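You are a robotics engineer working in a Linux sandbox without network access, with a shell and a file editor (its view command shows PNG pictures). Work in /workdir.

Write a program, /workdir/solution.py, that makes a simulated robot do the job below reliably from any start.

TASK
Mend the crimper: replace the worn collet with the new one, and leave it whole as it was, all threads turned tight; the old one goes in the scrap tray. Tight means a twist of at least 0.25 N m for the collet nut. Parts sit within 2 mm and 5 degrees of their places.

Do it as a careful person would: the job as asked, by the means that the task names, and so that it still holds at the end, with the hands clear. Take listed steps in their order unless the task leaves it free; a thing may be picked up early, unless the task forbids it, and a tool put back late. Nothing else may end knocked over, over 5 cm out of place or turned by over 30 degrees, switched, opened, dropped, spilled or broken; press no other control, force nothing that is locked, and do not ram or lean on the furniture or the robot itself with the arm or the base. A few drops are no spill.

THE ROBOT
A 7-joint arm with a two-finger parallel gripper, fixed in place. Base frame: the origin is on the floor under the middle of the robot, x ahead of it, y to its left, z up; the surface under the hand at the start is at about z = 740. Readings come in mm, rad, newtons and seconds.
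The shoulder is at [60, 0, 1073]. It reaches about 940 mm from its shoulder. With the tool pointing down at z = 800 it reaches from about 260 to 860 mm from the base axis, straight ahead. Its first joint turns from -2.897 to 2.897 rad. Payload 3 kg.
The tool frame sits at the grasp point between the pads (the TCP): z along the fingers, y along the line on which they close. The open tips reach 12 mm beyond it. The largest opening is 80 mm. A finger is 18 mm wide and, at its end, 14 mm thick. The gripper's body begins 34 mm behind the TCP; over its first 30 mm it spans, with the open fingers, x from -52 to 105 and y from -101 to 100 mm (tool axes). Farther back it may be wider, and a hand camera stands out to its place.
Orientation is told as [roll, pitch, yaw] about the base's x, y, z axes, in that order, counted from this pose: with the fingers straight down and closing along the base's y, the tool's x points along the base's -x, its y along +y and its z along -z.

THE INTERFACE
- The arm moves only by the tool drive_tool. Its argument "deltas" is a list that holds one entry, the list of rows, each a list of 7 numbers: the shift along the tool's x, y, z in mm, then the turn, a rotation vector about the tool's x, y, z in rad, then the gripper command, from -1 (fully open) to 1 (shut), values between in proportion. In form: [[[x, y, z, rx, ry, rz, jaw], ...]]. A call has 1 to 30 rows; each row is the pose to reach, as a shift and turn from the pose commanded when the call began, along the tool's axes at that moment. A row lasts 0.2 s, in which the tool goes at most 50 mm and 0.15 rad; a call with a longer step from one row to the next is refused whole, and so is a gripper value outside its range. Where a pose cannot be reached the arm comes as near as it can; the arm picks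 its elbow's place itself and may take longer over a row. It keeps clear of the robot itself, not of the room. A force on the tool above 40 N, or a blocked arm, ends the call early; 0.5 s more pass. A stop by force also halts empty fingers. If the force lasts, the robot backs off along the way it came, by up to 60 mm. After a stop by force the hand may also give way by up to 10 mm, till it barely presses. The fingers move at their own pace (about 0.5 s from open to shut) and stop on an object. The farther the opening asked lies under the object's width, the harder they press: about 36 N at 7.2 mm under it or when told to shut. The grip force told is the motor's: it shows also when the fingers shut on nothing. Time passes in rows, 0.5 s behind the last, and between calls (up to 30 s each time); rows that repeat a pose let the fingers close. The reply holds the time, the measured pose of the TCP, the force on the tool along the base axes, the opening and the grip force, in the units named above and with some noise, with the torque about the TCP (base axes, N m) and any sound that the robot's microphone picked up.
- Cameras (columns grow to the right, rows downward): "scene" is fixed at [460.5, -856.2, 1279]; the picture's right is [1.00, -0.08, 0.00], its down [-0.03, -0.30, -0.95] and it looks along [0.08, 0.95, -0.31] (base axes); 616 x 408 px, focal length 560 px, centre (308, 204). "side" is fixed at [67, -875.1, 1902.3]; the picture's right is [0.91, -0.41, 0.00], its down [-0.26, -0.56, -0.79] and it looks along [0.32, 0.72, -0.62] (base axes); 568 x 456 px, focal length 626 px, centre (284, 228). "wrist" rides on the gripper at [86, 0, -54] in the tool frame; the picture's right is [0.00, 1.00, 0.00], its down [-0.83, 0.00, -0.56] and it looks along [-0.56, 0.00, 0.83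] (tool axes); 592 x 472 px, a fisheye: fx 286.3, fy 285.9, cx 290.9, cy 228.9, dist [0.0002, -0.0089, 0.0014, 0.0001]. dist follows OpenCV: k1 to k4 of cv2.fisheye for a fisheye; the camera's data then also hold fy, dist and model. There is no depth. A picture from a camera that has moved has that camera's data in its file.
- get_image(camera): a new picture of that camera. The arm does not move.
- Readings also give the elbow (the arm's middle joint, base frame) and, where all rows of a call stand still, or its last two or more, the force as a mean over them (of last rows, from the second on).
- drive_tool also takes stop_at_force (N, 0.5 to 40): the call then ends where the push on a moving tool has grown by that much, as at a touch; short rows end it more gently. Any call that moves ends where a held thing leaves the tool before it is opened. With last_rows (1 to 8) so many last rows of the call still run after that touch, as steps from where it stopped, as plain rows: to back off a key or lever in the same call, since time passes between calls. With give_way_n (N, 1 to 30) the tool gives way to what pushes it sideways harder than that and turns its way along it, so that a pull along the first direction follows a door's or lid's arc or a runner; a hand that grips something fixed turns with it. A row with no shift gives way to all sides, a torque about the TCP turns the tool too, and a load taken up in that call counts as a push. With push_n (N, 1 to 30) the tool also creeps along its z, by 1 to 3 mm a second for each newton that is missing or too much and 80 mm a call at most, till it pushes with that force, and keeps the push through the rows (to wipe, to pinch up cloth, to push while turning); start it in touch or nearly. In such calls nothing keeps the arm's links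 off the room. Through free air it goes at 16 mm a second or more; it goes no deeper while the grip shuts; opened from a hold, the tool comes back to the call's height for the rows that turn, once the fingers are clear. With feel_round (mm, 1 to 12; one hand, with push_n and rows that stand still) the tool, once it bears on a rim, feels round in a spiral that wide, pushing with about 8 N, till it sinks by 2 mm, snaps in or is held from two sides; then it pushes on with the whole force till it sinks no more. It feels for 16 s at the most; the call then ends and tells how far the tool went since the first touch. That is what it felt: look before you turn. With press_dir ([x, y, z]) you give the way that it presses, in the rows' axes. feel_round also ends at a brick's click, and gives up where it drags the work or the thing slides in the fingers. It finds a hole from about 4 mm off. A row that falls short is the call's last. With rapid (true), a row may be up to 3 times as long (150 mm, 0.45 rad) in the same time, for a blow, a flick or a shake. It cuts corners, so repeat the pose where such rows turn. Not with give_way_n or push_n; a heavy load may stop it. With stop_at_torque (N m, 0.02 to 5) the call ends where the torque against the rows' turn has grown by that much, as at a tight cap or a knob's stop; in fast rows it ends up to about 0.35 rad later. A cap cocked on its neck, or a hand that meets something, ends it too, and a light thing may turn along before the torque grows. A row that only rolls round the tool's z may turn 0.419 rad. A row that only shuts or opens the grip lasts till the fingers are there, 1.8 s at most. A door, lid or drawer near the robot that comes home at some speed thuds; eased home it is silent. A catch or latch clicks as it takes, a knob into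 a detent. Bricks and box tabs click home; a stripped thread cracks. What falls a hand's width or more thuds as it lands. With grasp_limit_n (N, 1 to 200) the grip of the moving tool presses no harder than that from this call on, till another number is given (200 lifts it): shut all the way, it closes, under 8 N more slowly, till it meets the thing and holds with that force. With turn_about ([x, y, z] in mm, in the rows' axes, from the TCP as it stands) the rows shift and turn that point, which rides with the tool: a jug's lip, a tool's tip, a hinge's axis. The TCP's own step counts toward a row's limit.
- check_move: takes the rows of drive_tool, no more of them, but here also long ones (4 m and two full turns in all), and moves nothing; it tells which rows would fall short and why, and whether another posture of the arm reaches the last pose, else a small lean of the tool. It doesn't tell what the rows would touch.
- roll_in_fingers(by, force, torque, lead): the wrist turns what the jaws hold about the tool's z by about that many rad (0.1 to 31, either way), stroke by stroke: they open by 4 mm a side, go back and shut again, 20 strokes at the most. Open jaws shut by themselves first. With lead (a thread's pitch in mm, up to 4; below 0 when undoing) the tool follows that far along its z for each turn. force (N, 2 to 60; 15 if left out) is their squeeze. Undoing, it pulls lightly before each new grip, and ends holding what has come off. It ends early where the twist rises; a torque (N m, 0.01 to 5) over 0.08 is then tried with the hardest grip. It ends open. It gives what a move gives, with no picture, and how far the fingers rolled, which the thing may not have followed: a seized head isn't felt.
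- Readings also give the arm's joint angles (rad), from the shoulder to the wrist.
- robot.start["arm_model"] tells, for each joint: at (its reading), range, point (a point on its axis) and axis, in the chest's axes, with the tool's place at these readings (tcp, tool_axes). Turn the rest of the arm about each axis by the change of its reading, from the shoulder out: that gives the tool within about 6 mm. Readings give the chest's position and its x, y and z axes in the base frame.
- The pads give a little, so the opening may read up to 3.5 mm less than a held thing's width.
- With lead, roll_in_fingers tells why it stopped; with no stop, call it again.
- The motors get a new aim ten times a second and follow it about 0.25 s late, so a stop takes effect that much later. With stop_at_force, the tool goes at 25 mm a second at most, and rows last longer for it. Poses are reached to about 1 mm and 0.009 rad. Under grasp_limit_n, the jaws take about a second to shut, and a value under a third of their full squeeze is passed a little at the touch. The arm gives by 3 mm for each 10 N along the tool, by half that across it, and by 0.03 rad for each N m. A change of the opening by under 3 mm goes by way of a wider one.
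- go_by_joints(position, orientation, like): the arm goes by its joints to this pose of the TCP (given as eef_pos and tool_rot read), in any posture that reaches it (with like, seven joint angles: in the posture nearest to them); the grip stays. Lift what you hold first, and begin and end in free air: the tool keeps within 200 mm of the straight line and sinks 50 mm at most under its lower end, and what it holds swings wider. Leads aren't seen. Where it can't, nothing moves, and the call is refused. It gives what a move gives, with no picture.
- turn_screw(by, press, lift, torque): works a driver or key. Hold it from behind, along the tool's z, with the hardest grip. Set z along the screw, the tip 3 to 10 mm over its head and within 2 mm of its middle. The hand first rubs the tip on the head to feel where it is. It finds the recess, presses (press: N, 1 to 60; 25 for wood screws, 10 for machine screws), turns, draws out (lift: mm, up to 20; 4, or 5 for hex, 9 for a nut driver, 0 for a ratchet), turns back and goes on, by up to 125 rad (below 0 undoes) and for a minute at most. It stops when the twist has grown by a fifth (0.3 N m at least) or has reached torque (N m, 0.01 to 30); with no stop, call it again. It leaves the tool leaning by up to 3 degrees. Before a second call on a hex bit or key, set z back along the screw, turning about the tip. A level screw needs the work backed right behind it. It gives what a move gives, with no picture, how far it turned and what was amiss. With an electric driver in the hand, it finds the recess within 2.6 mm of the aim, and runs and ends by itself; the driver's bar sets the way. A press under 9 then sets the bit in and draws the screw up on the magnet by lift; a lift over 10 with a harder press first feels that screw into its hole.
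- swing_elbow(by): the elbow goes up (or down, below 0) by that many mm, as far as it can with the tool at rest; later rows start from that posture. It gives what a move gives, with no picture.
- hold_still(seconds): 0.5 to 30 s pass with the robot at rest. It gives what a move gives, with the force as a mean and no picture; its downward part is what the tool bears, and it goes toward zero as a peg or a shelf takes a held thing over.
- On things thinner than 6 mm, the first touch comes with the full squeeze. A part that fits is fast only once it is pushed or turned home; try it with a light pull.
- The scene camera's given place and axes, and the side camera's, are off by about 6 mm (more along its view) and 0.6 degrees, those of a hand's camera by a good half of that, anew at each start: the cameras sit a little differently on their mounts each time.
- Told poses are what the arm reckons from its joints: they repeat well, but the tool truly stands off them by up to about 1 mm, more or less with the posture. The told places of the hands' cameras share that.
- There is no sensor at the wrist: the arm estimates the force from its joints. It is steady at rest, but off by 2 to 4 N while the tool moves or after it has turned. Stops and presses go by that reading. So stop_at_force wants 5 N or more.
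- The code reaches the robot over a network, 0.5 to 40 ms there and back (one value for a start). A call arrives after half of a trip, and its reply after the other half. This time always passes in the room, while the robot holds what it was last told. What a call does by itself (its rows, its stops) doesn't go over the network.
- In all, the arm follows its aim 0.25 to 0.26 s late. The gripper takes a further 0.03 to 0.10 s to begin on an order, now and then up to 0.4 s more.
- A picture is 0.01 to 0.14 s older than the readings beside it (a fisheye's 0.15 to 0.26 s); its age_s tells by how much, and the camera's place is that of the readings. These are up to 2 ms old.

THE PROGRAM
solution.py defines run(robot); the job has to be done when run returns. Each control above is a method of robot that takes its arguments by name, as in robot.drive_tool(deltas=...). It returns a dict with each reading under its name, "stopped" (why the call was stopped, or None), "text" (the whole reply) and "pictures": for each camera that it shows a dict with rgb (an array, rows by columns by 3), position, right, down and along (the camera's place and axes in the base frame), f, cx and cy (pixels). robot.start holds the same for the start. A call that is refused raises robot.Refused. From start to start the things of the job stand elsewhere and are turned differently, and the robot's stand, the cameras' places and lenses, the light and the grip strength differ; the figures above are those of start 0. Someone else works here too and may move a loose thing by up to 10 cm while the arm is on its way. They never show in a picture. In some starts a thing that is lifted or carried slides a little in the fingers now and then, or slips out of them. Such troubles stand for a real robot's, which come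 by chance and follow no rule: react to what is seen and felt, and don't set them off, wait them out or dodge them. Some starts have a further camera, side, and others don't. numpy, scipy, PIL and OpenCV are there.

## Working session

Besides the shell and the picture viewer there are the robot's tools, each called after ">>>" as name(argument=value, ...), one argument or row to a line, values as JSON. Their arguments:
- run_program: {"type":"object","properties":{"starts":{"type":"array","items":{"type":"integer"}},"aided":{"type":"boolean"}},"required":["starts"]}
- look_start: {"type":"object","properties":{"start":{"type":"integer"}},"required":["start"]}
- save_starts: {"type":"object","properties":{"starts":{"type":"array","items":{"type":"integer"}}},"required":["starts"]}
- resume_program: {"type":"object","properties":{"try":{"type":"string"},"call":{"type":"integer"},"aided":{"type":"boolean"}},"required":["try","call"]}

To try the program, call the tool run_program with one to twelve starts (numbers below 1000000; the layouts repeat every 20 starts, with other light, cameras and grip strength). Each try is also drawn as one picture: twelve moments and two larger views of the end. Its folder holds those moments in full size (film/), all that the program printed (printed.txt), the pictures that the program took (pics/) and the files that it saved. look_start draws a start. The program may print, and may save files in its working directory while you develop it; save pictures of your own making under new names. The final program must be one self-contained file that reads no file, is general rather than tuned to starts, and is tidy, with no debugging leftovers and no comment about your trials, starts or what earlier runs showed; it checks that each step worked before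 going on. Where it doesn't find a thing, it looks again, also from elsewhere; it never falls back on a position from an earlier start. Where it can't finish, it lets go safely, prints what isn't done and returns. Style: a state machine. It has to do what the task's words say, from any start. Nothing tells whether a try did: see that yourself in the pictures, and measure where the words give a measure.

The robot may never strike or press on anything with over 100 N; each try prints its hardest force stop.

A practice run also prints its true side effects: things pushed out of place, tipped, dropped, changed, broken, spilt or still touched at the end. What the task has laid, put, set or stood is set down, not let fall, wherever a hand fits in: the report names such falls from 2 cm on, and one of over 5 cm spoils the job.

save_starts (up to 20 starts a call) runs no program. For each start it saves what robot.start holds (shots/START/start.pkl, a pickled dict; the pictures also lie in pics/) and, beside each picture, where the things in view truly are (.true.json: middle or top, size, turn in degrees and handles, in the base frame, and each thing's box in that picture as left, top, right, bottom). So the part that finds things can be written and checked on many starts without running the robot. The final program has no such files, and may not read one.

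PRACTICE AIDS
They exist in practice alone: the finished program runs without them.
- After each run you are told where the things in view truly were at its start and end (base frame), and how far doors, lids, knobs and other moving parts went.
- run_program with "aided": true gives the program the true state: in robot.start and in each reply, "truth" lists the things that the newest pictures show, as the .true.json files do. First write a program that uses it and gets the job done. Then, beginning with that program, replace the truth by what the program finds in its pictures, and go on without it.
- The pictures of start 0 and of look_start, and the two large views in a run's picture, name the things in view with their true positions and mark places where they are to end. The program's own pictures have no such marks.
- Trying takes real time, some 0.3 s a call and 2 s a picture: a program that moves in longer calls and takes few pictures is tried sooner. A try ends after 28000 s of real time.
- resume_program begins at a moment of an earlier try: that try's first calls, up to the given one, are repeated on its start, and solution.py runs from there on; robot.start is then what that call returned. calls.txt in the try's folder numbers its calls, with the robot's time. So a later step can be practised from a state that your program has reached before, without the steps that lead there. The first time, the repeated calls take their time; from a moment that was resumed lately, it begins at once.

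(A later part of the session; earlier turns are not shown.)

```bash
cd /workdir && cat p2_bench.py
```

```text
# ---------------------------------------------------------------- the bench

def block(xs, ys, zs, step=9):
    """Points on the faces of a box."""
    points = grid(*(np.linspace(low, high, int((high - low) / step) + 2) for low, high in (xs, ys, zs)))
    return points[((points == points.min(0)) | (points == points.max(0))).any(1)]


HAND = np.vstack([block((-52, 35), (-101, 101), (-90, -PALM_DEPTH)),
                  block((35, 105), (-28, 28), (-90, -PALM_DEPTH)),
                  *(circle(58, -depth, 36) for depth in range(100, 280, 12))])
FINGER = np.vstack([block((-9, 9), (0, 14), (-10, TIP_REACH), 4), block((-12, 12), (5, 26), (-PALM_DEPTH, -10), 6)])
WRIST = np.vstack([circle(62 * np.cos(angle), -62 * np.sin(angle), 30) for angle in np.arange(0, 1.6, .25)])


def hand_points(position, axes, width):
    """Points on hand and wrist. The fingers may come closer to things than the rest."""
    finger = FINGER + [0, width / 2, 0]
    fingers = np.vstack([finger, finger * [1, -1, 1]]) @ axes.T + 5 * UP
    inward = unit(-position * [1, 1, 0])
    wrist = -WRIST_DEPTH * axes[:, 2] + 88 * unit(inward - axes[:, 2] * (inward @ axes[:, 2]))
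    return np.vstack([HAND @ axes.T, fingers, WRIST + wrist]) + position


def yaw_limits(position):
    """The yaws that the last joint allows at this place."""
    bearing = np.arctan2(position[1], position[0])
    return bearing - 1.8, bearing + 3.3


def within_reach(position, farthest):
    """The nearest place at which the hand can point down with ease."""
    radius = np.linalg.norm(position[:2])
    return np.array([*(position[:2] * np.clip(radius, 330, farthest) / radius), position[2]])


def upright_tilt(held):
    """The tilt of the hand at which a part, given in the tool's frame, stands upright."""
    return np.arctan2(held.axis[0], -held.axis[2])


def in_tool_frame(body, position, axes):
    """The body as the tool at this pose sees it; a reversible one with its top to the palm."""
    held = body.moved(axes.T, -position @ axes)
    return held.reversed() if body.shape.reversible and held.axis[2] > 0 else held


class Pose(NamedTuple):
    """Where the hand is to be, and how far open."""
    position: np.ndarray
    yaw: float
    tilt: float
    width: float

    def is_like(self, other):
        return (np.linalg.norm(self.position - other.position) < 15
                and abs(self.yaw - other.yaw) < .3 and abs(self.tilt - other.tilt) < .25)

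    def strain(self):
        """A cost for a wrist that comes straight, where it may flip, and for an arm at full stretch."""
        radius = np.linalg.norm(self.position[:2])
        outward = tool_axes(self.yaw, self.tilt)[:2, 2] @ self.position[:2] / radius
        bend = .3 + max(radius - 520, 0) / 550 + outward
        return 300 * max(.1 - bend, 0) + 3 * max(radius - WRIST_DEPTH * outward - 835, 0)

    def drawn_back(self, body):
        """Moved back till the palm clears the body and the tips what it rests on; None if the pads would miss it."""
        along, corners = tool_axes(self.yaw, self.tilt)[:, 2], body.corners()
        tips = self.position[2] - TIP_REACH * np.cos(self.tilt) - 9 * abs(np.sin(self.tilt))
        back = max(0, ((self.position - corners) @ along).max() - PALM_DEPTH + 4,
                   (corners[:, 2].min() + 2 - tips) / np.cos(self.tilt))
        return self._replace(position=self.position - back * along) if back < 9 else None


class Bench:
    """A map of the table round the crimper, and where the parts and the tray stand on it."""
    CELL = 3.

    def __init__(self, crimper):
        self.crimper, self.parts, self.tray = crimper, {}, None
        steps = np.arange(-WORK_RADIUS, WORK_RADIUS, self.CELL)
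        self.origin = crimper.centre[:2] - WORK_RADIUS
        self.cells = grid(steps, steps, [0])[:, [1, 0, 2]] + [*crimper.centre[:2], 0]
        self.bare = np.zeros((len(steps), len(steps)), bool)
        self.pale, self.beyond, self.aside = self.bare.copy(), self.bare.copy(), self.bare.copy()

    @property
    def table(self):
        return self.crimper.foot[2]

    @property
    def spindle(self):
        return self.crimper.centre[:2]

    def bodies(self, but=None):
        return [self.crimper, *(body for shape, body in self.parts.items() if shape is not but)]

    def fitted_part(self, shape, rise=0.):
        return Body.standing(shape, self.spindle, self.table + shape.seat + rise)

    def on_spindle(self, body):
        return np.linalg.norm(body.centre[:2] - self.spindle) < 6 and body.lean < .3

    def on_table(self, body):
        return body.lean < .1 and abs(body.foot[2] - self.table) < 2.5

    def stack_top(self):
        return max(body.corners()[:, 2].max() for body in self.bodies() if self.on_spindle(body))

    def cell_of(self, points):
        return np.rint((points[..., :2] - self.origin) / self.CELL).astype(np.int32)

    def at(self, layer, points):
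        column, row = np.clip(self.cell_of(points), 0, len(layer) - 1).T
        return layer[row, column]

    def footprint(self, points):
        layer = np.zeros(self.bare.shape, np.uint8)
        return cv2.fillConvexPoly(layer, cv2.convexHull(self.cell_of(points)), 1)

    def lay_flat(self, view, image, height):
        """The image as it falls on the map's cells at this height; zero where they don't show."""
        points = self.cells + (self.table + height) * UP
        return (view.read(image, points) * view.shows(points)).reshape(self.bare.shape)

    def distance_to(self, layer):
        return cv2.distanceTransform((layer == 0).astype(np.uint8), cv2.DIST_L2, 5) * self.CELL

    def find_edges(self, views):
        """Mark what lies beyond the table's edges: long lines, alike in all views, with no table behind them."""
        def mean_of(image):
            seen = sum(self.lay_flat(view, np.ones_like(view.steepness), 0) for view in views)
            return sum(self.lay_flat(view, image(view), 0) for view in views) / np.maximum(seen, 1)

        steep, bare = mean_of(lambda view: np.minimum(view.steepness, .5)), mean_of(View.bare_table)
        middle, far, near = len(steep) // 2, int(190 / self.CELL), int(100 / self.CELL)
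        for turns, lines in ((0, slice(middle - far, middle + far)), (1, slice(middle - near, middle + far)),
                             (3, slice(middle - far, middle + near))):
            profile = np.percentile(np.rot90(steep, turns)[lines, :middle - near], 15, axis=0)
            edge = np.flatnonzero(profile >= .6 * profile.max()).max()
            if profile.max() > .15 and edge > 0 and np.rot90(bare, turns)[lines, :edge].mean() < .2:
                np.rot90(self.beyond, turns)[:, :edge] = True
                if turns:
                    np.rot90(self.aside, turns)[:, :max(edge - near, 0)] = True

    def note(self, view):
        """Add what the view shows of bare table and of pale things."""
        bare = self.lay_flat(view, view.bare_table(), 0) & ~self.beyond
        if bare.any() and (not self.bare.any() or self.bare[bare].mean() > .5):
            light = self.lay_flat(view, view.tint[..., 2], 0)
            self.bare |= bare
            self.pale |= light > np.median(light[bare]) - .1

    def find_tray(self, views, others):
        """Fit the tray where it stood, or else to a large red patch; False if it isn't in the views."""
        def guesses():
            if self.tray:
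                yield self.tray
            for view in views:
                red = self.lay_flat(view, view.coloured("red"), TRAY.height / 2) & ~self.beyond
                red = cv2.morphologyEx(red.astype(np.uint8), cv2.MORPH_OPEN, disc(5))
                for middle in cv2.connectedComponentsWithStats(red)[3][1:]:
                    centre = np.array([*(self.origin + middle * self.CELL), self.table + TRAY.height / 2])
                    turned = [Tray(TRAY, centre, turn(UP * yaw)) for yaw in np.arange(0, np.pi, .08)]
                    yield from best_shifts(best_shifts(turned, views, others, level_shifts(24, 2), 6),
                                           views, others, level_shifts(6, 1), 1)

        for guess in guesses():
            tray = fitted(guess, views, others, (6, 6, .01, 1e-4, 1e-4, .1), reaches=(10, 6, 4, 3, 2))
            if agreement(tray, views, others) > 1.8 * GOOD_MATCH:
                self.tray = tray
                return True
        return False

    def heights(self, but=None):
        """How high things stand over each cell."""
        known = self.footprint(circle(PLATE_REACH + 15, 0, 24) + self.crimper.foot)
        for body in self.parts.values():
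            known |= cv2.dilate(self.footprint(body.corners()), disc(8))
        if self.tray:
            known |= self.footprint(self.tray.rectangle(25, 0))
        free = cv2.dilate((self.bare | self.beyond).astype(np.uint8), disc(1))
        unknown = 1 - free
        heights = unknown * PLATE_TOP
        if but in self.parts:
            own = cv2.dilate(self.footprint(self.parts[but].corners()), disc(6))
            heights[cv2.morphologyEx(unknown & ~own, cv2.MORPH_CLOSE, disc(3)) < own] = 0
        heights[cv2.morphologyEx(unknown & ~known, cv2.MORPH_OPEN, disc(4)) > 0] = CLUTTER
        # Large things behind the crimper rise from their foot; pale ones are leaflets, which lean back.
        far_side = (self.cells[:, 0] > self.spindle[0] + 60).reshape(self.bare.shape)
        large = cv2.morphologyEx(unknown & ~known, cv2.MORPH_OPEN, disc(24)) & far_side
        pale = cv2.morphologyEx(unknown & self.pale & ~known, cv2.MORPH_OPEN, disc(3))
        leaflet = cv2.dilate(large & cv2.dilate(pale, disc(15)), disc(10))
        leaflet &= cv2.morphologyEx(unknown, cv2.MORPH_OPEN, disc(8)) & far_side
        depth = np.cumsum(np.maximum.accumulate(large | leaflet, axis=1), axis=1) * self.CELL
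        heights = np.maximum(heights * (1 - leaflet), np.minimum(LEAFLET_SLOPE * depth, TALLEST))
        heights[0] = TALLEST * ~self.beyond[0]
        heights[self.aside] = 120
        if self.tray:
            heights[self.footprint(self.tray.rectangle(0, 0)) > 0] = TRAY.height
            heights[self.footprint(self.tray.rectangle(-5, 0)) > 0] = TRAY_FLOOR
        for body in self.bodies(but):
            for corners in body.corners().reshape(len(body.shape.drums), -1, 3):
                heights = np.maximum(heights, self.footprint(corners) * (corners[:, 2].max() - self.table))
        return heights

    def clearance(self, heights, points):
        return (points[:, 2] - self.table - self.at(heights, points)).min()

    def free_places(self, shape, count=8):
        """(cost, place) of roomy spots on the table, near the crimper and on the robot's side."""
        room = self.distance_to(~self.bare | (self.heights(shape) > 0)).ravel() - shape.radius
        offset = self.cells[:, :2] - self.spindle
        cost = (np.maximum(50 - room, 0) / 2 + np.linalg.norm(offset, axis=1) / 20
                + np.maximum(offset @ unit(self.spindle), -60) / 20)
        cost[(room < 20) | (np.linalg.norm(self.cells, axis=1) < 330)] = np.inf
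        places = []
        while len(places) < count and np.isfinite(cost.min()):
            place = self.cells[cost.argmin()] + self.table * UP
            places.append((cost.min(), place))
            cost[np.linalg.norm(self.cells[:, :2] - place[:2], axis=1) < 45] = np.inf
        return places

    def supports(self, xy):
        """The heights at which a loose thing may rest here."""
        distance = np.linalg.norm(xy - self.spindle)
        levels = [0.] * bool(distance > 60) + [PLATE_TOP] * bool(55 < distance < PLATE_REACH)
        levels += [DECK_TOP] * bool(20 < distance < 60)
        if self.tray and self.tray.holds(np.array([*xy, 0])):
            levels = [TRAY_FLOOR]
        return self.table + np.array(levels)

    def coloured_spots(self, shape, views, count=16):
        """Places near the hand where the views show the part's colour, first those where nothing stood before."""
        heights = self.heights(shape)
        spots = self.cells.reshape(*self.bare.shape, 3)[::3, ::3].reshape(-1, 3)
        near = np.min([np.linalg.norm((spots - view.position)[:, :2], axis=1) for view in views], axis=0) < 280
        spots = spots[near & self.at((self.distance_to(self.bare) < 70) & (heights <= CLUTTER) & ~self.beyond, spots)]
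        spots = np.array([[*spot[:2], level] for spot in spots for level in self.supports(spot[:2])]).reshape(-1, 3)
        radius = min(shape.radius, shape.height)
        around = np.vstack([circle(.6 * radius, .8 * radius, 6), circle(.3 * radius, 1.2 * radius, 3)])
        points = (spots[:, None] + around).reshape(-1, 3)
        hits, looks = np.zeros(len(points)), np.zeros(len(points))
        for view in views:
            shown = view.shows(points, self.bodies(shape))
            clear = np.all([(step[:, 2] - self.table > self.at(heights, step))
                            for step in np.linspace(points, view.eye, 12)[1:7]], axis=0)
            hits += shown * np.where(clear, 1, .5) * view.read(view.coloured(shape.colour) & ~view.bare_table(), points)
            looks += shown
        hits, looks = hits.reshape(len(spots), -1).sum(1), looks.reshape(len(spots), -1).sum(1)
        likely, found = hits / (looks + 3) * np.where(self.at(self.bare, spots), 1, .7), []
        while len(found) < count and likely.max(initial=0) > .15:
            spot = spots[likely.argmax()]
            found.append(spot)
            likely[(np.linalg.norm(spots - spot, axis=1) < 12 + radius / 2) & (spots[:, 2] == spot[2])] = 0
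        return found

    def candidates(self, shape, views):
        """(agreement, pose) of what may be the part, the best first: loose, or anywhere on the spindle."""
        others = self.bodies(shape)
        groups = [resting_poses(shape, spot, spot[2], 18) for spot in self.coloured_spots(shape, views)]
        guesses = [pose for group in groups for pose in best_shifts(group, views, others, level_shifts(14, 2), 2)]
        threaded = [self.fitted_part(shape, rise) for rise in range(0, 36, 3)]
        rated = []
        for guess in guesses + best_shifts(threaded, views, others, level_shifts(2, 1), 1):
            body = fitted(guess, views, others, (5, 5, 2, .1, .1, .2))
            in_sight = np.mean([view.shows(body.inner_points(), others) for view in views])
            rated.append((agreement(body, views, others) * min(in_sight / .6, 1), body))
        return sorted(rated, key=lambda pair: -pair[0])


# ---------------------------------------------------------------- the arm

class Setback(Exception):
    """A step did not work out; it is begun again with a fresh look."""


class Arm:
    """Moves the tool by poses in the base frame and keeps track of the commanded pose."""

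    def __init__(self, robot):
        self.robot, self.reading = robot, robot.start
        self.width = FULL_OPENING
        self.held = None          # the part in the fingers, in the tool's frame
        self.cramped = False      # whether a joint has run into its end
        self.take_measured_pose()

    @property
    def measured_position(self):
        return np.array(self.reading["eef_pos"], float)

    @property
    def measured_axes(self):
        return Rotation.from_euler("xyz", self.reading["tool_rot"]).as_matrix() @ TOOL_DOWN

    @property
    def opening(self):
        return self.reading["opening"]

    @property
    def load(self):
        """The held part in the base frame."""
        return self.held.moved(self.measured_axes, self.measured_position)

    def take_load(self, body):
        self.held = in_tool_frame(body, self.measured_position, self.measured_axes)

    def take_measured_pose(self):
        self.position, self.axes = self.measured_position, self.measured_axes
        rough_yaw = np.arctan2(self.position[1], self.position[0]) - self.reading["joint angles"][6]
        self.yaw = np.unwrap([rough_yaw, np.arctan2(-self.axes[0, 1], self.axes[1, 1])])[1]
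        self.tilt = np.arcsin(self.axes[2, 0])

    def rows(self, poses):
        jaw = float(np.clip(1 - 2 * self.width / FULL_OPENING, -1, 1))
        return [[*((position - self.position) @ self.axes).tolist(),
                 *Rotation.from_matrix(self.axes.T @ tool_axes(yaw, tilt)).as_rotvec().tolist(), jaw]
                for position, yaw, tilt in poses]

    def reaches(self, pose):
        position, yaw, tilt, _ = pose
        way = [(position + 80 * UP, self.yaw + (yaw - self.yaw) * part, tilt * part) for part in (0, .5, 1)]
        reply = self.robot.check_move(deltas=[self.rows([*way, (position, yaw, tilt)])])
        return "every row is in reach" in reply["text"]

    def drive(self, poses, **options):
        """Run through the poses; False if a touch that was asked for ended that early."""
        self.reading = self.robot.drive_tool(deltas=[self.rows([*poses, poses[-1]])], **options)
        stopped = self.reading["stopped"] or ""
        fell_short = "out of reach" in self.reading["text"]
        way = poses[-1][0] - self.position
        if fell_short or (stopped and "on the row's line" not in stopped):
            self.take_measured_pose()
        else:
            gone = (self.measured_position - self.position) @ way / max(way @ way, 1e-9) if stopped else 1
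            self.position, (self.yaw, self.tilt) = self.position + gone * way, poses[-1][1:]
            self.axes = tool_axes(self.yaw, self.tilt)
        self.cramped |= fell_short
        self.check_grip()
        if fell_short:
            raise Setback("a pose was out of reach")
        if stopped and "stop_at_force" not in options:
            raise Setback(f"the arm was {stopped}")
        return not stopped

    def check_grip(self):
        if self.held and (self.opening < 6 or "left the tool" in (self.reading["stopped"] or "")):
            name, self.held = self.held.shape.name, None
            raise Setback(f"the {name} slipped out of the fingers")

    def move(self, position=None, yaw=None, tilt=None, step=35., swing=.13, **options):
        """A straight move, in rows of at most step and swing."""
        start = np.array([*self.position, self.yaw, self.tilt])
        end = np.array([*(self.position if position is None else position),
                        self.yaw if yaw is None else yaw, self.tilt if tilt is None else tilt])
        count = int(max(np.linalg.norm((end - start)[:3]) / step, np.linalg.norm((end - start)[3:]) / swing)) + 1
        poses = [(pose[:3], *pose[3:]) for pose in np.linspace(start, end, count + 1)[1:]]
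        return all(self.drive(poses[first:first + 29], **options) for first in range(0, count, 29))

    def rise(self, by, **options):
        return self.move(self.position + by * UP, **options)

    def unwind(self, height):
        """Rise as far toward this height as the joints allow, and there take up the usual posture."""
        with contextlib.suppress(Setback):
            self.rise(max(height - self.position[2], 0))
        position = within_reach(np.array([*self.position[:2], height]), 550)
        bearing = float(np.arctan2(position[1], position[0]))
        self.reading = self.robot.go_by_joints(position=position.tolist(), orientation=[0, 0, bearing],
                                               like=[bearing, 0, 0, 2.2, 0, .9, 0])
        self.take_measured_pose()
        self.cramped = False
        self.check_grip()

    def touch_down(self, height, force=TOUCH_FORCE, step=3.):
        """Sink slowly to this height; True if something was met on the way."""
        return not self.move([*self.position[:2], height], step=step, stop_at_force=force)

    def follows_pull(self, by):
        """Pull lightly, by way of the arm's give: True if the gripped thing comes along."""
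        before = self.measured_position[2]
        self.rise(by, step=1.2)
        follows = self.measured_position[2] > before + by / 2
        if not follows:
            self.rise(-by)
        return follows

    def open(self, play=GRASP_PLAY):
        self.width, self.held = min(self.opening + play, FULL_OPENING), None
        self.move()

    def close(self):
        self.width = 0.
        self.move(grasp_limit_n=GRIP_FORCE)

    def settle(self):
        self.reading = self.robot.hold_still(seconds=.8)
        self.check_grip()
```

```bash
cd /workdir && sed -n 1,345p p3_job.py
```

```text
# ---------------------------------------------------------------- the job

class State(enum.Enum):
    SURVEY = "find the crimper, the tray and the new collet"
    PULL_GUARD = "take off the finger guard"
    UNDO_NUT = "take off the collet nut"
    LIFT_RING = "take off the thrust ring"
    SCRAP_COLLET = "put the worn collet in the scrap tray"
    FIT_COLLET = "fit the new collet"
    FIT_RING = "fit the thrust ring"
    FIT_NUT = "screw the collet nut on and tighten it"
    FIT_GUARD = "fit the finger guard"
    CHECK = "check the finished job"
    RECOVER = "free the hand"
    GIVE_UP = "give up"
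    LET_GO = "let go where the hand is"
    DONE = "done"


ATTEMPTS = 6
LOOK_HEIGHT = 50.
SLIDE = 12.                       # room left for a carried part to slide down in the fingers
TILTS = np.arange(-.6, .91, .05)
SET_DOWN_TILTS = (-.45, .85)      # those that leave the hand clear of the table
LYING_LEAN = .4                   # let go with its axis this near to level, a part stays on its side
# Poses from the crimper's foot that map the table and show the camera's mounting error: x, y, z, yaw, tilt.
SURVEY_POSES = ((-130, 0, 260, 0, 0), (0, 0, 260, 0, 0), (0, 0, 180, 1.6, 0), (0, 0, 180, -1.1, 0),
                (70, 0, 180, 0, 0), (0, 0, 165, 0, .45), (0, 0, 165, 0, -.35), (0, 0, 140, 0, 0))
# Places, from the crimper, to look for a thing that isn't where it was.
LOOKOUTS = ((-110, 0), (20, -170), (20, 150), (100, 0), (-130, -190), (-130, 170))
# Offsets at which a part is tried on the spindle; the camera judges x less well than y.
FEELING_PATTERN = ((0, 0), (0, 0), (-.9, 0), (.9, 0), (0, -.8), (0, .8), (-1.8, 0), (1.8, 0),
                   (-1, -1), (1, 1), (-1, 1), (1, -1), (-2.8, 0), (2.8, 0), (0, -1.7), (0, 1.7))


class Job:
    def __init__(self, robot):
        self.robot, self.arm = robot, Arm(robot)
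        self.camera = Camera(robot.start["pictures"]["wrist"], self.arm.position, self.arm.axes)
        self.bench = None
        self.blocked = []         # grasps that ran into something
        self.placed = set()       # shapes that the hand itself has put where they belong
        self.steps = {
            State.SURVEY: self.survey,
            State.PULL_GUARD: lambda: self.take_off(GUARD),
            State.UNDO_NUT: lambda: self.take_off(NUT),
            State.LIFT_RING: lambda: self.take_off(RING),
            State.SCRAP_COLLET: self.scrap,
            State.FIT_COLLET: lambda: self.put_on(NEW),
            State.FIT_RING: lambda: self.put_on(RING),
            State.FIT_NUT: self.put_on_nut,
            State.FIT_GUARD: lambda: self.put_on(GUARD),
            State.CHECK: self.check,
        }

    def run(self):
        """The state machine: each step leads to the next, a setback by way of RECOVER back to the step."""
        to_do, setbacks, state = list(self.steps), 0, State.SURVEY
        while state is not State.DONE:
            try:
                if state is State.RECOVER:
                    self.free_hand()
                    state = to_do[0]
                elif state is State.GIVE_UP:
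                    print("Not done:", "; ".join(step.value for step in to_do))
                    self.free_hand()
                    state = State.DONE
                elif state is State.LET_GO:
                    self.let_go_here()
                    state = State.DONE
                else:
                    self.steps[state]()
                    print("Done:", to_do.pop(0).value)
                    setbacks, state = 0, to_do[0] if to_do else State.DONE
            except (Setback, self.robot.Refused) as trouble:
                print(f"Setback ({state.value}): {trouble}")
                setbacks += 1
                way_out = {State.GIVE_UP: State.LET_GO, State.LET_GO: State.DONE}
                state = way_out.get(state, State.RECOVER if setbacks < ATTEMPTS else State.GIVE_UP)

    # ------------------------------------------------------------ steps

    def survey(self):
        self.bench = None
        crimper = self.find_crimper()
        views = []
        for *offset, yaw, tilt in SURVEY_POSES:
            self.arm.move(crimper.foot + offset, yaw, tilt)
            views.append(self.look())
        self.calibrate(views, crimper)
        self.bench = bench = Bench(crimper)
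        for shape in (GUARD, NUT, RING, WORN):
            bench.parts[shape] = bench.fitted_part(shape)
        bench.find_edges(views)
        for view in views:
            bench.note(view)
        if not bench.find_tray(views[:5], bench.bodies()):
            self.search_tray()
        self.search(NEW, views[:5])

    def take_off(self, shape):
        """Take a part off the spindle and stand it on the table."""
        body = self.locate(shape)
        if self.bench.on_spindle(body):
            self.pick(body)
            self.park()
        self.stand_up(shape)

    def scrap(self):
        bench = self.bench
        body = self.locate(WORN)
        if WORN not in self.placed or not self.holds_scrap(body):
            self.pick(body)
            self.set_down(lambda: [(0, bench.tray.foot + TRAY_FLOOR * UP)], self.tray_is_at)
            self.placed.add(WORN)
            if not self.holds_scrap(self.locate(WORN)):
                raise Setback("the worn collet isn't in the tray")

    def put_on(self, shape, rise=0.):
        """Bring a part home on the spindle; rise is how far over its seat it comes to rest."""
        bench = self.bench
        home = bench.table + shape.seat + rise

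        def is_home(body):
            return bench.on_spindle(body) and body.lean < .07 and body.foot[2] < home + 2.5

        body = self.locate(shape)
        if not bench.on_spindle(body) and not bench.on_table(body):
            body = self.stand_up(shape)
        if shape not in self.placed or not is_home(body):
            self.pick(body)
            self.insert(home)
            if shape is GUARD:
                self.latch()
            self.let_go()
            self.placed.add(shape)
            if not is_home(self.locate(shape)):
                raise Setback(f"the {shape.name} isn't home")

    def put_on_nut(self):
        bench = self.bench

        def height_over_seat():
            nut = self.locate(NUT)
            return nut.foot[2] - bench.table - NUT.seat if bench.on_spindle(nut) else np.inf

        if height_over_seat() > THREAD_LENGTH / 2:
            self.placed.discard(NUT)
            self.put_on(NUT, rise=THREAD_LENGTH)
            self.start_thread(bench.parts[NUT])
        else:
            self.reach_down(self.plan_grasp(bench.parts[NUT]))
        self.tighten()
        if height_over_seat() > 1.2:
            raise Setback("the collet nut isn't all the way down")

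    def check(self):
        self.scrap()
        self.put_on(GUARD)
        self.hover(self.bench.crimper.foot + [-100, 0, 240], 0)

    def free_hand(self):
        """Draw back, and set down what the hand holds."""
        arm = self.arm
        table = self.bench.table if self.bench else NOMINAL_TABLE
        if arm.width == 0 and not arm.held:
            with contextlib.suppress(Setback):
                arm.open()
        if arm.cramped:
            arm.unwind(table + TALLEST + 60)
        if arm.held:
            self.draw_off()
            self.park()
        else:
            arm.rise(max(table + 160 - arm.position[2], 0))

    def let_go_here(self):
        """The last resort: lower what the hand holds till it rests on something."""
        if self.arm.held and self.arm.touch_down(self.bench.table):
            self.let_go()

    # ------------------------------------------------------------ looking

    def look(self):
        self.arm.settle()
        rgb = self.robot.get_image(camera="wrist")["pictures"]["wrist"]["rgb"]
        view = View(self.camera, rgb, self.arm.measured_position, self.arm.measured_axes, self.arm.opening)
        if self.bench:
            self.bench.note(view)
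        return view

    def find_crimper(self):
        """Find the guard on the crimper's deck: in one view from afar, then with a second from nearer."""
        arm = self.arm
        arm.rise(max(NOMINAL_TABLE + 300 - arm.position[2], 0))
        height = arm.position[2]
        spots = grid(np.arange(250, 800, 10), np.arange(-600, 610, 10), [NOMINAL_TABLE + GUARD.seat])
        spots = spots[np.linalg.norm(spots[:, :2], axis=1) < 830]
        points = (spots[:, None] + np.vstack([circle(24, 50, 8), circle(24, 15, 8)])).reshape(-1, 3)
        for lookout in ((430, 200), (430, 50), (380, 350), (430, -150), (380, -350)):
            arm.move([*lookout, height], 0, 0)
            far = self.look()
            yellow = (far.read(far.coloured("yellow"), points) & far.shows(points)).reshape(len(spots), -1).mean(1)
            guesses = []
            while yellow.max() > .3 and len(guesses) < 40:
                spot = spots[yellow.argmax()]
                guesses.append(Body.standing(GUARD, spot, spot[2]))
                yellow[np.linalg.norm(spots - spot, axis=1) < 30] = 0
            for guard in best_shifts(guesses, [far], [], level_shifts(20, 2), 3):
                if agreement(fitted(guard, [far], [], (5, 5, 5, 1e-4, 1e-4, 1e-4)), [far], []) < GOOD_MATCH:
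                    continue
                arm.move([*(guard.centre[:2] - [60, 0]), height])
                near = self.look()
                guard, = best_shifts([guard], [near], [], level_shifts(20, 2), 1)
                crimper = Body.standing(CRIMPER, guard.centre, guard.foot[2] - GUARD.seat)
                self.fit_crimper([near], crimper, guard, calibrate=False)
                if min(agreement(guard, [near], []), agreement(crimper, [near], [guard])) > GOOD_MATCH:
                    table = circle(120, 0, 60) + crimper.foot
                    self.camera.cast[:2] = np.median(near.read(near.tint, table), axis=0)[:2]
                    return Body.standing(CRIMPER, crimper.centre, NOMINAL_TABLE)
        raise Setback("the crimper wasn't found")

    def fit_crimper(self, views, crimper, guard, calibrate):
        """Fit crimper and guard as one; with calibrate, also how the camera sits on the hand."""
        foot = crimper.foot

        def adjust(x):
            crimper.centre = foot + x[:3] + CRIMPER.height / 2 * UP
            guard.centre = crimper.foot + (GUARD.seat + GUARD.height / 2) * UP
            if calibrate:
                self.camera.correct(x[3:])

        fit(views, [crimper, guard], [], adjust, [20] * 3 + ([4] * 3 + [.008] * 3) * calibrate,
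            (14, 10, 6, 4, 3, 2, 2) if calibrate else (5, 3, 2))

    def calibrate(self, views, crimper):
        guard = Body.standing(GUARD, crimper.centre, crimper.foot[2] + GUARD.seat)
        self.fit_crimper(views, crimper, guard, calibrate=True)
        if min(agreement(guard, [view], []) for view in views) < GOOD_MATCH:
            self.camera.correct(np.zeros(6))
            raise Setback("the views of the crimper don't agree")

    def lookouts(self, first):
        """Pairs of views from above, at this place first and then all round the crimper."""
        for xy in (first[:2], *(self.bench.spindle + LOOKOUTS)):
            views = []
            for yaw in (-.6, .6):
                self.hover(within_reach(np.array([*xy, self.bench.table + 170]), 760), yaw, width=FULL_OPENING)
                views.append(self.look())
            yield views

    def search_tray(self):
        bench = self.bench
        for views in self.lookouts(bench.tray.centre if bench.tray else bench.spindle):
            if bench.find_tray(views, self.in_the_way()):
                return
        raise Setback("the scrap tray wasn't found")

    def in_the_way(self):
        return [*self.bench.bodies(), *([self.arm.load] if self.arm.held else [])]

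    def search(self, shape, at_hand=None):
        """Find a part in whatever pose; at_hand are views to try before new ones are taken."""
        bench, doubtful, tried = self.bench, [], []

        def is_there(body):
            if any(np.linalg.norm(body.centre - place) < 15 for place in tried):
                return False
            tried.append(body.centre)
            return self.inspect(body)

        last = bench.parts.pop(shape, None)
        lookouts = self.lookouts(last.centre if last else self.arm.position)
        for views in itertools.chain([at_hand] if at_hand else [], lookouts):
            bench.find_tray(views, bench.bodies())
            for score, body in bench.candidates(shape, views):
                if views is at_hand and score > SURE_MATCH and bench.on_table(body):
                    bench.parts[shape] = Body.standing(shape, body.centre, bench.table)
                    return
                if score < GOOD_MATCH:
                    doubtful.append((score, body))
                elif is_there(body):
                    return
        for score, body in sorted(doubtful, key=lambda pair: -pair[0])[:12]:
            if score > GOOD_MATCH / 2 and is_there(body):
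                return
        raise Setback(f"the {shape.name} wasn't found")

    def inspect(self, guess):
        """Look closely from two sides; if the part is there, note it with its pose."""
        bench, shape = self.bench, guess.shape
        low, high = yaw_limits(guess.centre)
        if abs(guess.axis[2]) > .7:
            yaws = (-.9, .9)
        else:
            first = (np.arctan2(guess.axis[1], guess.axis[0]) - low + .3) % np.pi + low - .3
            yaws = np.clip([first, first + np.pi], low, high)
        views = []
        for yaw in yaws:
            self.hover(within_reach(guess.centre + (shape.radius + LOOK_HEIGHT) * UP, 810), yaw, width=FULL_OPENING)
            views.append(self.look())
        others = bench.bodies()
        resting = [pose for level in bench.supports(guess.centre[:2])
                   for pose in resting_poses(shape, guess.centre, level, 24)]
        guesses = [guess, *best_shifts([guess, *resting], views, others, level_shifts(12, 1), 5)]
        found = [fitted(pose, views, others, (4, 4, 4, .2, .2, .2), reaches=(6, 4, 3, 2, 2)) for pose in guesses]
        body = max(found, key=lambda body: agreement(body, views, others))
        if agreement(body, views, others) > SURE_MATCH:
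            bench.parts[shape] = body
        return shape in bench.parts

    def locate(self, shape):
        """Make sure where a part is, from right above the pose in which the hand would take it."""
        bench = self.bench
        for _ in range(3):
            if shape in bench.parts:
                guess = bench.parts[shape]
                position, yaw, tilt, width = self.plan_grasp(guess)
                self.hover(position + LOOK_HEIGHT * UP, yaw, tilt, width)
                views, others = [self.look()], bench.bodies(shape)
                if bench.on_spindle(guess):
                    guess, = best_shifts([guess], views, others, grid([0], [0], np.arange(-7, 7.1, .5)), 1)
                    guess = fitted(guess, views, others, (.01, 1, 2, 1e-4, 1e-4, 1e-4))
                    if shape is not NUT and abs(guess.foot[2] - bench.table - shape.seat) < 2:
                        guess = bench.fitted_part(shape)
                else:
                    guess, = best_shifts([guess], views, others, level_shifts(8, 1), 1)
                body = fitted(guess, views, others, (3, 3, .01, 1e-3, 1e-3, .1))
                if agreement(body, views, others) > GOOD_MATCH:
                    bench.parts[shape] = body
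                    return body
            self.search(shape)
        raise Setback(f"the {shape.name} doesn't stay put")

    def holds_scrap(self, body):
        """Whether the worn collet lies in the tray, as the tray stands now."""
        bench = self.bench
        if bench.on_spindle(body):
            return False
        if not bench.find_tray([self.look()], bench.bodies()):
            self.search_tray()
        return bench.tray.holds(body.centre) and body.corners()[:, 2].min() < bench.table + TRAY_FLOOR + 4
```

```bash
cd /workdir && sed -n 346,700p p3_job.py
```

```text
    def tray_is_at(self, view, place):
        if not self.bench.find_tray([view], self.in_the_way()):
            self.search_tray()
            return False
        return np.linalg.norm((self.bench.tray.centre - place)[:2]) < 4

    def is_free(self, view, place):
        """Whether the view shows bare table at this place; if not, the place is struck off the map."""
        bench, radius = self.bench, self.arm.held.shape.radius + 14
        points = level_shifts(radius, 2)
        points = points[np.linalg.norm(points, axis=1) < radius] + place
        points = points[view.shows(points) & ~view.read(view.silhouette(self.arm.load, 7), points)]
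        tint = view.read(view.tint, points) - self.camera.cast
        foreign = (view.read(view.steepness, points) > .5) | (abs(tint[:, :2]).max(1) > .3)
        if foreign.sum() > .02 * len(points):
            bench.bare[bench.footprint(circle(radius, 0, 16) + place) > 0] = False
            return False
        return True

    def check_hold(self, view):
        """Measure how the part sits in the fingers; it may have slid or swung between the pads."""
        expected, frame, shape = self.arm.load, view.axes, self.arm.held.shape
        slides = grid((-8, 0, 8), [0], np.arange(-4, shape.height - shape.hold + TIP_REACH, 8)) @ frame.T
        swings = [turn(frame[:, 1] * angle) for angle in np.arange(-.7, .71, .1)]
        guesses = [expected.moved(swing, view.position - swing @ view.position + slide)
                   for swing in swings for slide in slides]
        guesses = best_shifts(guesses, [view], [], grid(range(-4, 5), [0], range(-4, 5)) @ frame.T, 4)
        steady = fitted(expected, [view], [], (.5, .3, .05, 1e-3, 1e-3, 1e-3), frame, (3, 2, 2))
        slid = [fitted(guess, [view], [], (3, .3, 3, .003, .1, .003), frame, (6, 4, 3, 2, 2))
                for guess in [expected, *guesses]]
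        body = max([steady, *slid], key=lambda body: agreement(body, [view], []) + .05 * (body is steady)
                   - np.linalg.norm(body.centre - expected.centre) / 250)
        if agreement(body, [view], []) > GOOD_MATCH:
            self.arm.take_load(body)

    # ------------------------------------------------------------ planning

    def best_pose(self, options, shape):
        """Of the (cost, pose), the cheapest that is in reach and leaves the hand room."""
        bench, ranked = self.bench, []
        heights = bench.heights(shape)
        maps = [(heights, 12), (cv2.dilate(heights, disc(1)), 1), (cv2.dilate(heights, disc(3)), 1)]
        for cost, pose in options:
            low, high = yaw_limits(pose.position)
            if low <= pose.yaw <= high:
                points = hand_points(pose.position, tool_axes(pose.yaw, pose.tilt), pose.width)
                cost += sum(weight * max(3 - bench.clearance(layer, points), 0) for layer, weight in maps)
                ranked.append((cost + pose.strain() + 80 * sum(map(pose.is_like, self.blocked)), pose))
        for _, pose in sorted(ranked, key=lambda option: option[0])[:40]:
            if abs(pose.yaw) < 1 and abs(pose.tilt) < .1 or self.arm.reaches(pose):
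                return pose
        raise Setback(f"no pose of the hand suits the {shape.name}")

    def plan_grasp(self, body):
        """A pose that takes the part; a fallen one so that it can be stood up, or else only moved."""
        shape = body.shape
        width = min(2 * shape.radius + GRASP_PLAY, FULL_OPENING)
        if self.bench.on_spindle(body):
            return Pose(body.foot + shape.hold * UP, 0., 0., width)
        standing, heading = body.lean < .1, np.arctan2(body.axis[1], body.axis[0])
        yaws = np.arange(-1.6, 3.3, .2) if abs(body.axis[2]) > .995 else heading + np.pi * np.arange(-1, 3)
        hold = shape.hold if standing else min(shape.hold, shape.drums[0][2] - 5)
        options = []
        for yaw, tilt in itertools.product(yaws, (0, -.15, .15, -.3, .3) if standing else TILTS):
            axes = tool_axes(yaw, tilt)
            position = body.centre + body.axis * np.copysign(hold - shape.height / 2, -body.axis @ axes[:, 2])
            upright_at = upright_tilt(in_tool_frame(body, position, axes))
            lean = abs(upright_at - np.clip(upright_at, *SET_DOWN_TILTS))
            if standing or shape is WORN:
                cost = 30 * abs(tilt)
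            elif lean < shape.settles or lean < np.pi / 2 + LYING_LEAN < body.lean:
                cost = 30 * lean
            else:
                cost = 100 + 10 * abs(tilt)
            options += [(cost + extra, Pose(position, yaw, tilt, width - extra)) for extra in (0, 10)]
        if abs(body.axis[2]) < .3:
            for yaw, tilt, aside in itertools.product(heading + np.pi * np.arange(-1.5, 2), TILTS[::2], (-5, 0, 5)):
                position = body.centre + aside * tool_axes(yaw, 0)[:, 0]
                cost = (30 if shape is WORN else 105) + 10 * abs(tilt) + abs(aside)
                options.append((cost, Pose(position, yaw, tilt, shape.height + 14)))
        options = [(cost + 2 * abs(pose.yaw), pose.drawn_back(body)) for cost, pose in options]
        return self.best_pose([option for option in options if option[1]], shape)

    def plan_set_down(self, places):
        """A pose that stands the held part at one of the places; failing that, on its side or on its top."""
        held, upright, options = self.arm.held, upright_tilt(self.arm.held), []
        shape, width = held.shape, self.arm.opening + RELEASE_PLAY
        tilts = [0.] if abs(held.axis[1]) > .7 else [upright, 0.] if abs(upright) < .2 else TILTS
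        rests = ((0, shape.settles), (np.pi / 2, LYING_LEAN), (np.pi, shape.settles))
        for yaw, tilt in itertools.product(np.arange(-1.6, 3.3, .4), tilts):
            body = held.moved(tool_axes(yaw, tilt), 0)
            offset = np.array([*body.centre[:2], body.corners()[:, 2].min()])
            for lean, tolerance in rests:
                if abs(body.lean - lean) < tolerance:
                    cost = 40 * abs(body.lean - lean) + (20 * abs(tilt) if shape is WORN else 40 * lean)
                    options += [(cost + place_cost + 2 * abs(yaw), Pose(place - offset, yaw, tilt, width))
                                for place_cost, place in places]
        return self.best_pose(options, shape)

    # ------------------------------------------------------------ moving

    def hover(self, position, yaw, tilt=0., width=None):
        """Go over all that is in the way to this pose, or as low over it as is safe."""
        arm, bench = self.arm, self.bench
        if width and not arm.held:
            arm.width = width
        heights = np.maximum(cv2.dilate(bench.heights(), disc(3)) + (SLIDE if arm.held else 0), 50)
        start, end = np.array([*arm.position[:2], 0, arm.yaw, arm.tilt]), np.array([*position[:2], 0, yaw, tilt])
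        lowest = []
        for pose in np.linspace(start, end, int(np.linalg.norm((end - start) * [1, 1, 1, 100, 100]) / 8) + 2):
            axes = tool_axes(*pose[3:])
            points = hand_points(pose[:3], axes, max(arm.width, arm.opening))
            if arm.held:
                points = np.vstack([points, arm.held.moved(axes, pose[:3]).corners()])
            lowest.append(14 - bench.clearance(heights, points))
        level, height = max(lowest), max(position[2], lowest[-1])
        if np.allclose([*arm.position, arm.yaw, arm.tilt], [*position[:2], height, yaw, tilt], atol=.05):
            return
        if level > arm.position[2] + 2:
            arm.rise(level - arm.position[2])
        arm.move([*position[:2], max(level, height)], yaw, tilt)
        if level > height + 2:
            arm.rise(height - level)

    def reach_down(self, pose):
        """From above a part, bring the open fingers round it."""
        arm = self.arm
        position, yaw, tilt, width = pose
        self.hover(position + LOOK_HEIGHT * UP, yaw, tilt, width)
        arm.move([*position[:2], arm.position[2]], yaw, tilt)
        if arm.touch_down(position[2], TOUCH_FORCE + 2, step=5) and arm.position[2] > position[2] + 3:
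            self.blocked.append(pose)
            raise Setback("the fingers met something on their way down")

    def grip(self, shape, span=None):
        self.arm.close()
        if abs(self.arm.opening + 1 - (span or 2 * shape.radius)) > 3.5:
            raise Setback(f"the fingers didn't close on the {shape.name}")

    def take(self, body):
        """From now on the gripped part rides with the hand, centred and squared by the pads."""
        arm = self.arm
        arm.take_load(body)
        axis = arm.held.axis
        squared = unit(axis * ([0, 1, 0] if abs(axis[1]) > .7 else [1, 0, 1]))
        arm.held.axes = turn(np.cross(axis, squared)) @ arm.held.axes
        arm.held.centre[1] = 0
        del self.bench.parts[body.shape]
        self.placed.discard(body.shape)
        self.blocked.clear()

    def pick(self, body):
        pose = self.plan_grasp(body)
        self.reach_down(pose)
        if body.shape is NUT and self.bench.on_spindle(body):
            self.unscrew(body)
        else:
            self.grip(body.shape, body.shape.height if abs(body.axis @ self.arm.axes[:, 1]) > .7 else None)
            self.take(body)
        self.draw_off()

    def draw_off(self):
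        """Lift the held part straight up, gently, till it is clear of what it sat on."""
        arm, bench = self.arm, self.bench
        over_spindle = np.linalg.norm(arm.load.centre[:2] - bench.spindle) < 20
        rise = bench.stack_top() + 4 - arm.load.corners()[:, 2].min() if over_spindle else 10
        if rise > 0:
            arm.rise(rise, step=6)

    def let_go(self):
        """Open and draw back; the part is expected to settle where it is."""
        body, shape, bench = self.arm.load, self.arm.held.shape, self.bench
        lowest = body.corners()[:, 2].min()
        support = min([*bench.supports(body.centre[:2]), bench.table], key=lambda level: abs(level - lowest))
        if bench.on_spindle(body):
            settled = Body.standing(shape, bench.spindle, body.foot[2])
        elif body.lean < shape.settles:
            settled = Body.standing(shape, body.foot, support)
        elif body.lean > np.pi - shape.settles:
            settled = Body.standing(shape, body.reversed().foot, support).reversed()
        else:
            settled = lying(shape, body.centre, support, np.arctan2(body.axis[1], body.axis[0]))
        bench.parts[shape] = settled
        self.arm.open(RELEASE_PLAY)
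        self.arm.rise(LOOK_HEIGHT, step=15)

    def set_down(self, places, is_ready):
        """Set the held part down at one of the places, once a look from above shows it to be ready."""
        arm = self.arm
        for _ in range(5):
            position, yaw, tilt, _ = self.plan_set_down(places())
            planned = arm.held.moved(tool_axes(yaw, tilt), position)
            self.hover(position + LOOK_HEIGHT * UP, yaw, tilt)
            view = self.look()
            self.check_hold(view)
            body = arm.held.moved(tool_axes(yaw, tilt), position)
            steady = abs(body.lean - planned.lean) < .15 and np.linalg.norm((body.centre - planned.centre)[:2]) < 3
            if is_ready(view, np.array([*body.centre[:2], self.bench.table])) and steady:
                break
        else:
            raise Setback("no place was found to set the part down")
        height = position[2] + planned.corners()[:, 2].min() - body.corners()[:, 2].min()
        arm.rise(min(height + 30 - arm.position[2], 0), step=20)
        if not arm.touch_down(height - 14) or arm.position[2] > height + 22:
            raise Setback("the part didn't touch down where the table should be")
        self.let_go()

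    def park(self):
        shape = self.arm.held.shape
        self.set_down(lambda: self.bench.free_places(shape), self.is_free)

    def stand_up(self, shape):
        """See that a part stands upright on the table; a fallen one is turned in up to two goes."""
        for _ in range(4):
            body = self.locate(shape)
            if self.bench.on_table(body):
                return body
            self.pick(body)
            self.park()
        raise Setback(f"the {shape.name} doesn't stand")

    def insert(self, home):
        """Lower the held part onto the spindle till its foot is at this height; feel round if it catches."""
        arm, bench = self.arm, self.bench
        mouth = bench.stack_top()

        def pose(xy, height):
            tilt, shape = upright_tilt(arm.held), arm.held.shape
            if abs(tilt) > .35 or np.linalg.norm(arm.held.foot) > shape.hold + 8:
                raise Setback(f"the {shape.name} has slid in the fingers")
            return np.array([*xy, height]) - tool_axes(0, tilt) @ arm.held.foot, 0., tilt

        self.hover(*pose(bench.spindle, mouth + 14))
        for offset in np.array(FEELING_PATTERN):
            if not offset.any():
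                view = self.look()
                self.check_hold(view)
                others = [*bench.parts.values(), arm.load]
                spindle = fitted(bench.crimper, [view], others, (.5, .5, .3, 1e-4, 1e-4, 1e-4), reaches=(3, 2, 2)).centre[:2]
            arm.move(*pose(spindle + offset, arm.load.foot[2]), step=10)
            arm.move(*pose(spindle + offset, mouth + 3), step=10)
            miss = np.array([*(spindle + offset - arm.load.foot[:2]), 0])
            arm.move(arm.position + miss)
            arm.touch_down(arm.position[2] + home - 7 - arm.load.foot[2])
            # The tips of a tilted hand can land on the spindle just before the part is down.
            if arm.load.foot[2] < home + 1.5 + 6 * abs(arm.tilt):
                return
            arm.rise(mouth + 5 - arm.load.foot[2], step=6)
        raise Setback(f"the {arm.held.shape.name} doesn't go home")

    def latch(self):
        """Press the held guard into its catch till a light pull no longer lifts it."""
        arm = self.arm
        for depth in (4, 6, 8):
            arm.rise(-depth, step=1)
            arm.settle()
            arm.rise(arm.measured_position[2] - arm.position[2], step=2)
            if not arm.follows_pull(1.6):
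                return
        raise Setback("the finger guard doesn't latch")

    # ------------------------------------------------------------ the thread

    def stroke_yaws(self):
        first = yaw_limits(self.bench.spindle)[0] + .3
        return first, first + STROKE

    def unscrew(self, nut):
        """With the fingers round the nut, undo it stroke by stroke till a light pull lifts it."""
        arm = self.arm
        first, last = self.stroke_yaws()
        position = np.array([*self.bench.spindle, nut.foot[2] + NUT.hold])
        nearly_off = self.bench.table + NUT.seat + THREAD_LENGTH + NUT.hold - 2 * STROKE_LEAD
        for _ in range(16):
            arm.move(position, step=10)
            arm.move(yaw=first, swing=.35)
            self.grip(NUT)
            if position[2] > nearly_off and arm.follows_pull(NUT_PULL):
                self.take(Body.standing(NUT, arm.measured_position, arm.measured_position[2] - NUT.hold))
                return
            position = position + STROKE_LEAD * UP
            arm.move(position, last, swing=.3)
            arm.open()
        raise Setback("the collet nut doesn't come off")

    def start_thread(self, nut):
        """Turn the nut under a light push till a pull no longer lifts it."""
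        arm = self.arm
        first, last = self.stroke_yaws()
        position = np.array([*self.bench.spindle, nut.foot[2] + NUT.hold])
        self.reach_down(self.plan_grasp(nut))
        for _ in range(5):
            arm.move(position, step=10)
            arm.move(yaw=last, swing=.35)
            self.grip(NUT)
            loose = arm.follows_pull(NUT_PULL)
            if loose:
                arm.move(position - 1.5 * UP, step=1)
                arm.move(position - (1.5 + STROKE_LEAD) * UP, first)
            arm.move([*position[:2], position[2] - STROKE_LEAD * loose], step=1)
            arm.open()
            if not loose:
                return
        raise Setback("the collet nut doesn't catch its thread")

    def firm_twist(self, position, yaw):
        """Turn the seated nut on with a firm grip; the mean twist read while the pads slip on it."""
        arm, twists = self.arm, []
        arm.move(position, yaw + .4, 0.)
        self.grip(NUT)
        while len(twists) < 8 and arm.move(yaw=arm.yaw - .1, swing=.06, stop_at_force=30):
            twists.append(arm.reading["wrist_torque"][2])
        arm.open()
        return np.mean(twists[1:]) if len(twists) > 3 else 0.

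    def tighten(self):
        """Run the nut down till the twist rises, then make sure of that twist with a stroke of its own."""
        arm, bench = self.arm, self.bench
        yaw = np.mean(self.stroke_yaws())
        seated = bench.fitted_part(NUT)
        position = seated.foot + NUT.hold * UP
        for _ in range(8):
            arm.move([*position[:2], max(arm.position[2], position[2])], yaw, 0.)
            arm.reading = self.robot.roll_in_fingers(by=20, torque=TIGHTENING_TORQUE, lead=PITCH)
            arm.take_measured_pose()
            if "rose to the torque" in (arm.reading["stopped"] or ""):
                twist = self.firm_twist(position, yaw)
                print(f"Twist on the collet nut: {twist:.2f} N m")
                if twist > 1.2 * TIGHT:
                    bench.parts[NUT] = seated
                    arm.rise(LOOK_HEIGHT, step=15)
                    return
        raise Setback("the collet nut doesn't come tight")


def run(robot):
    Job(robot).run()
```

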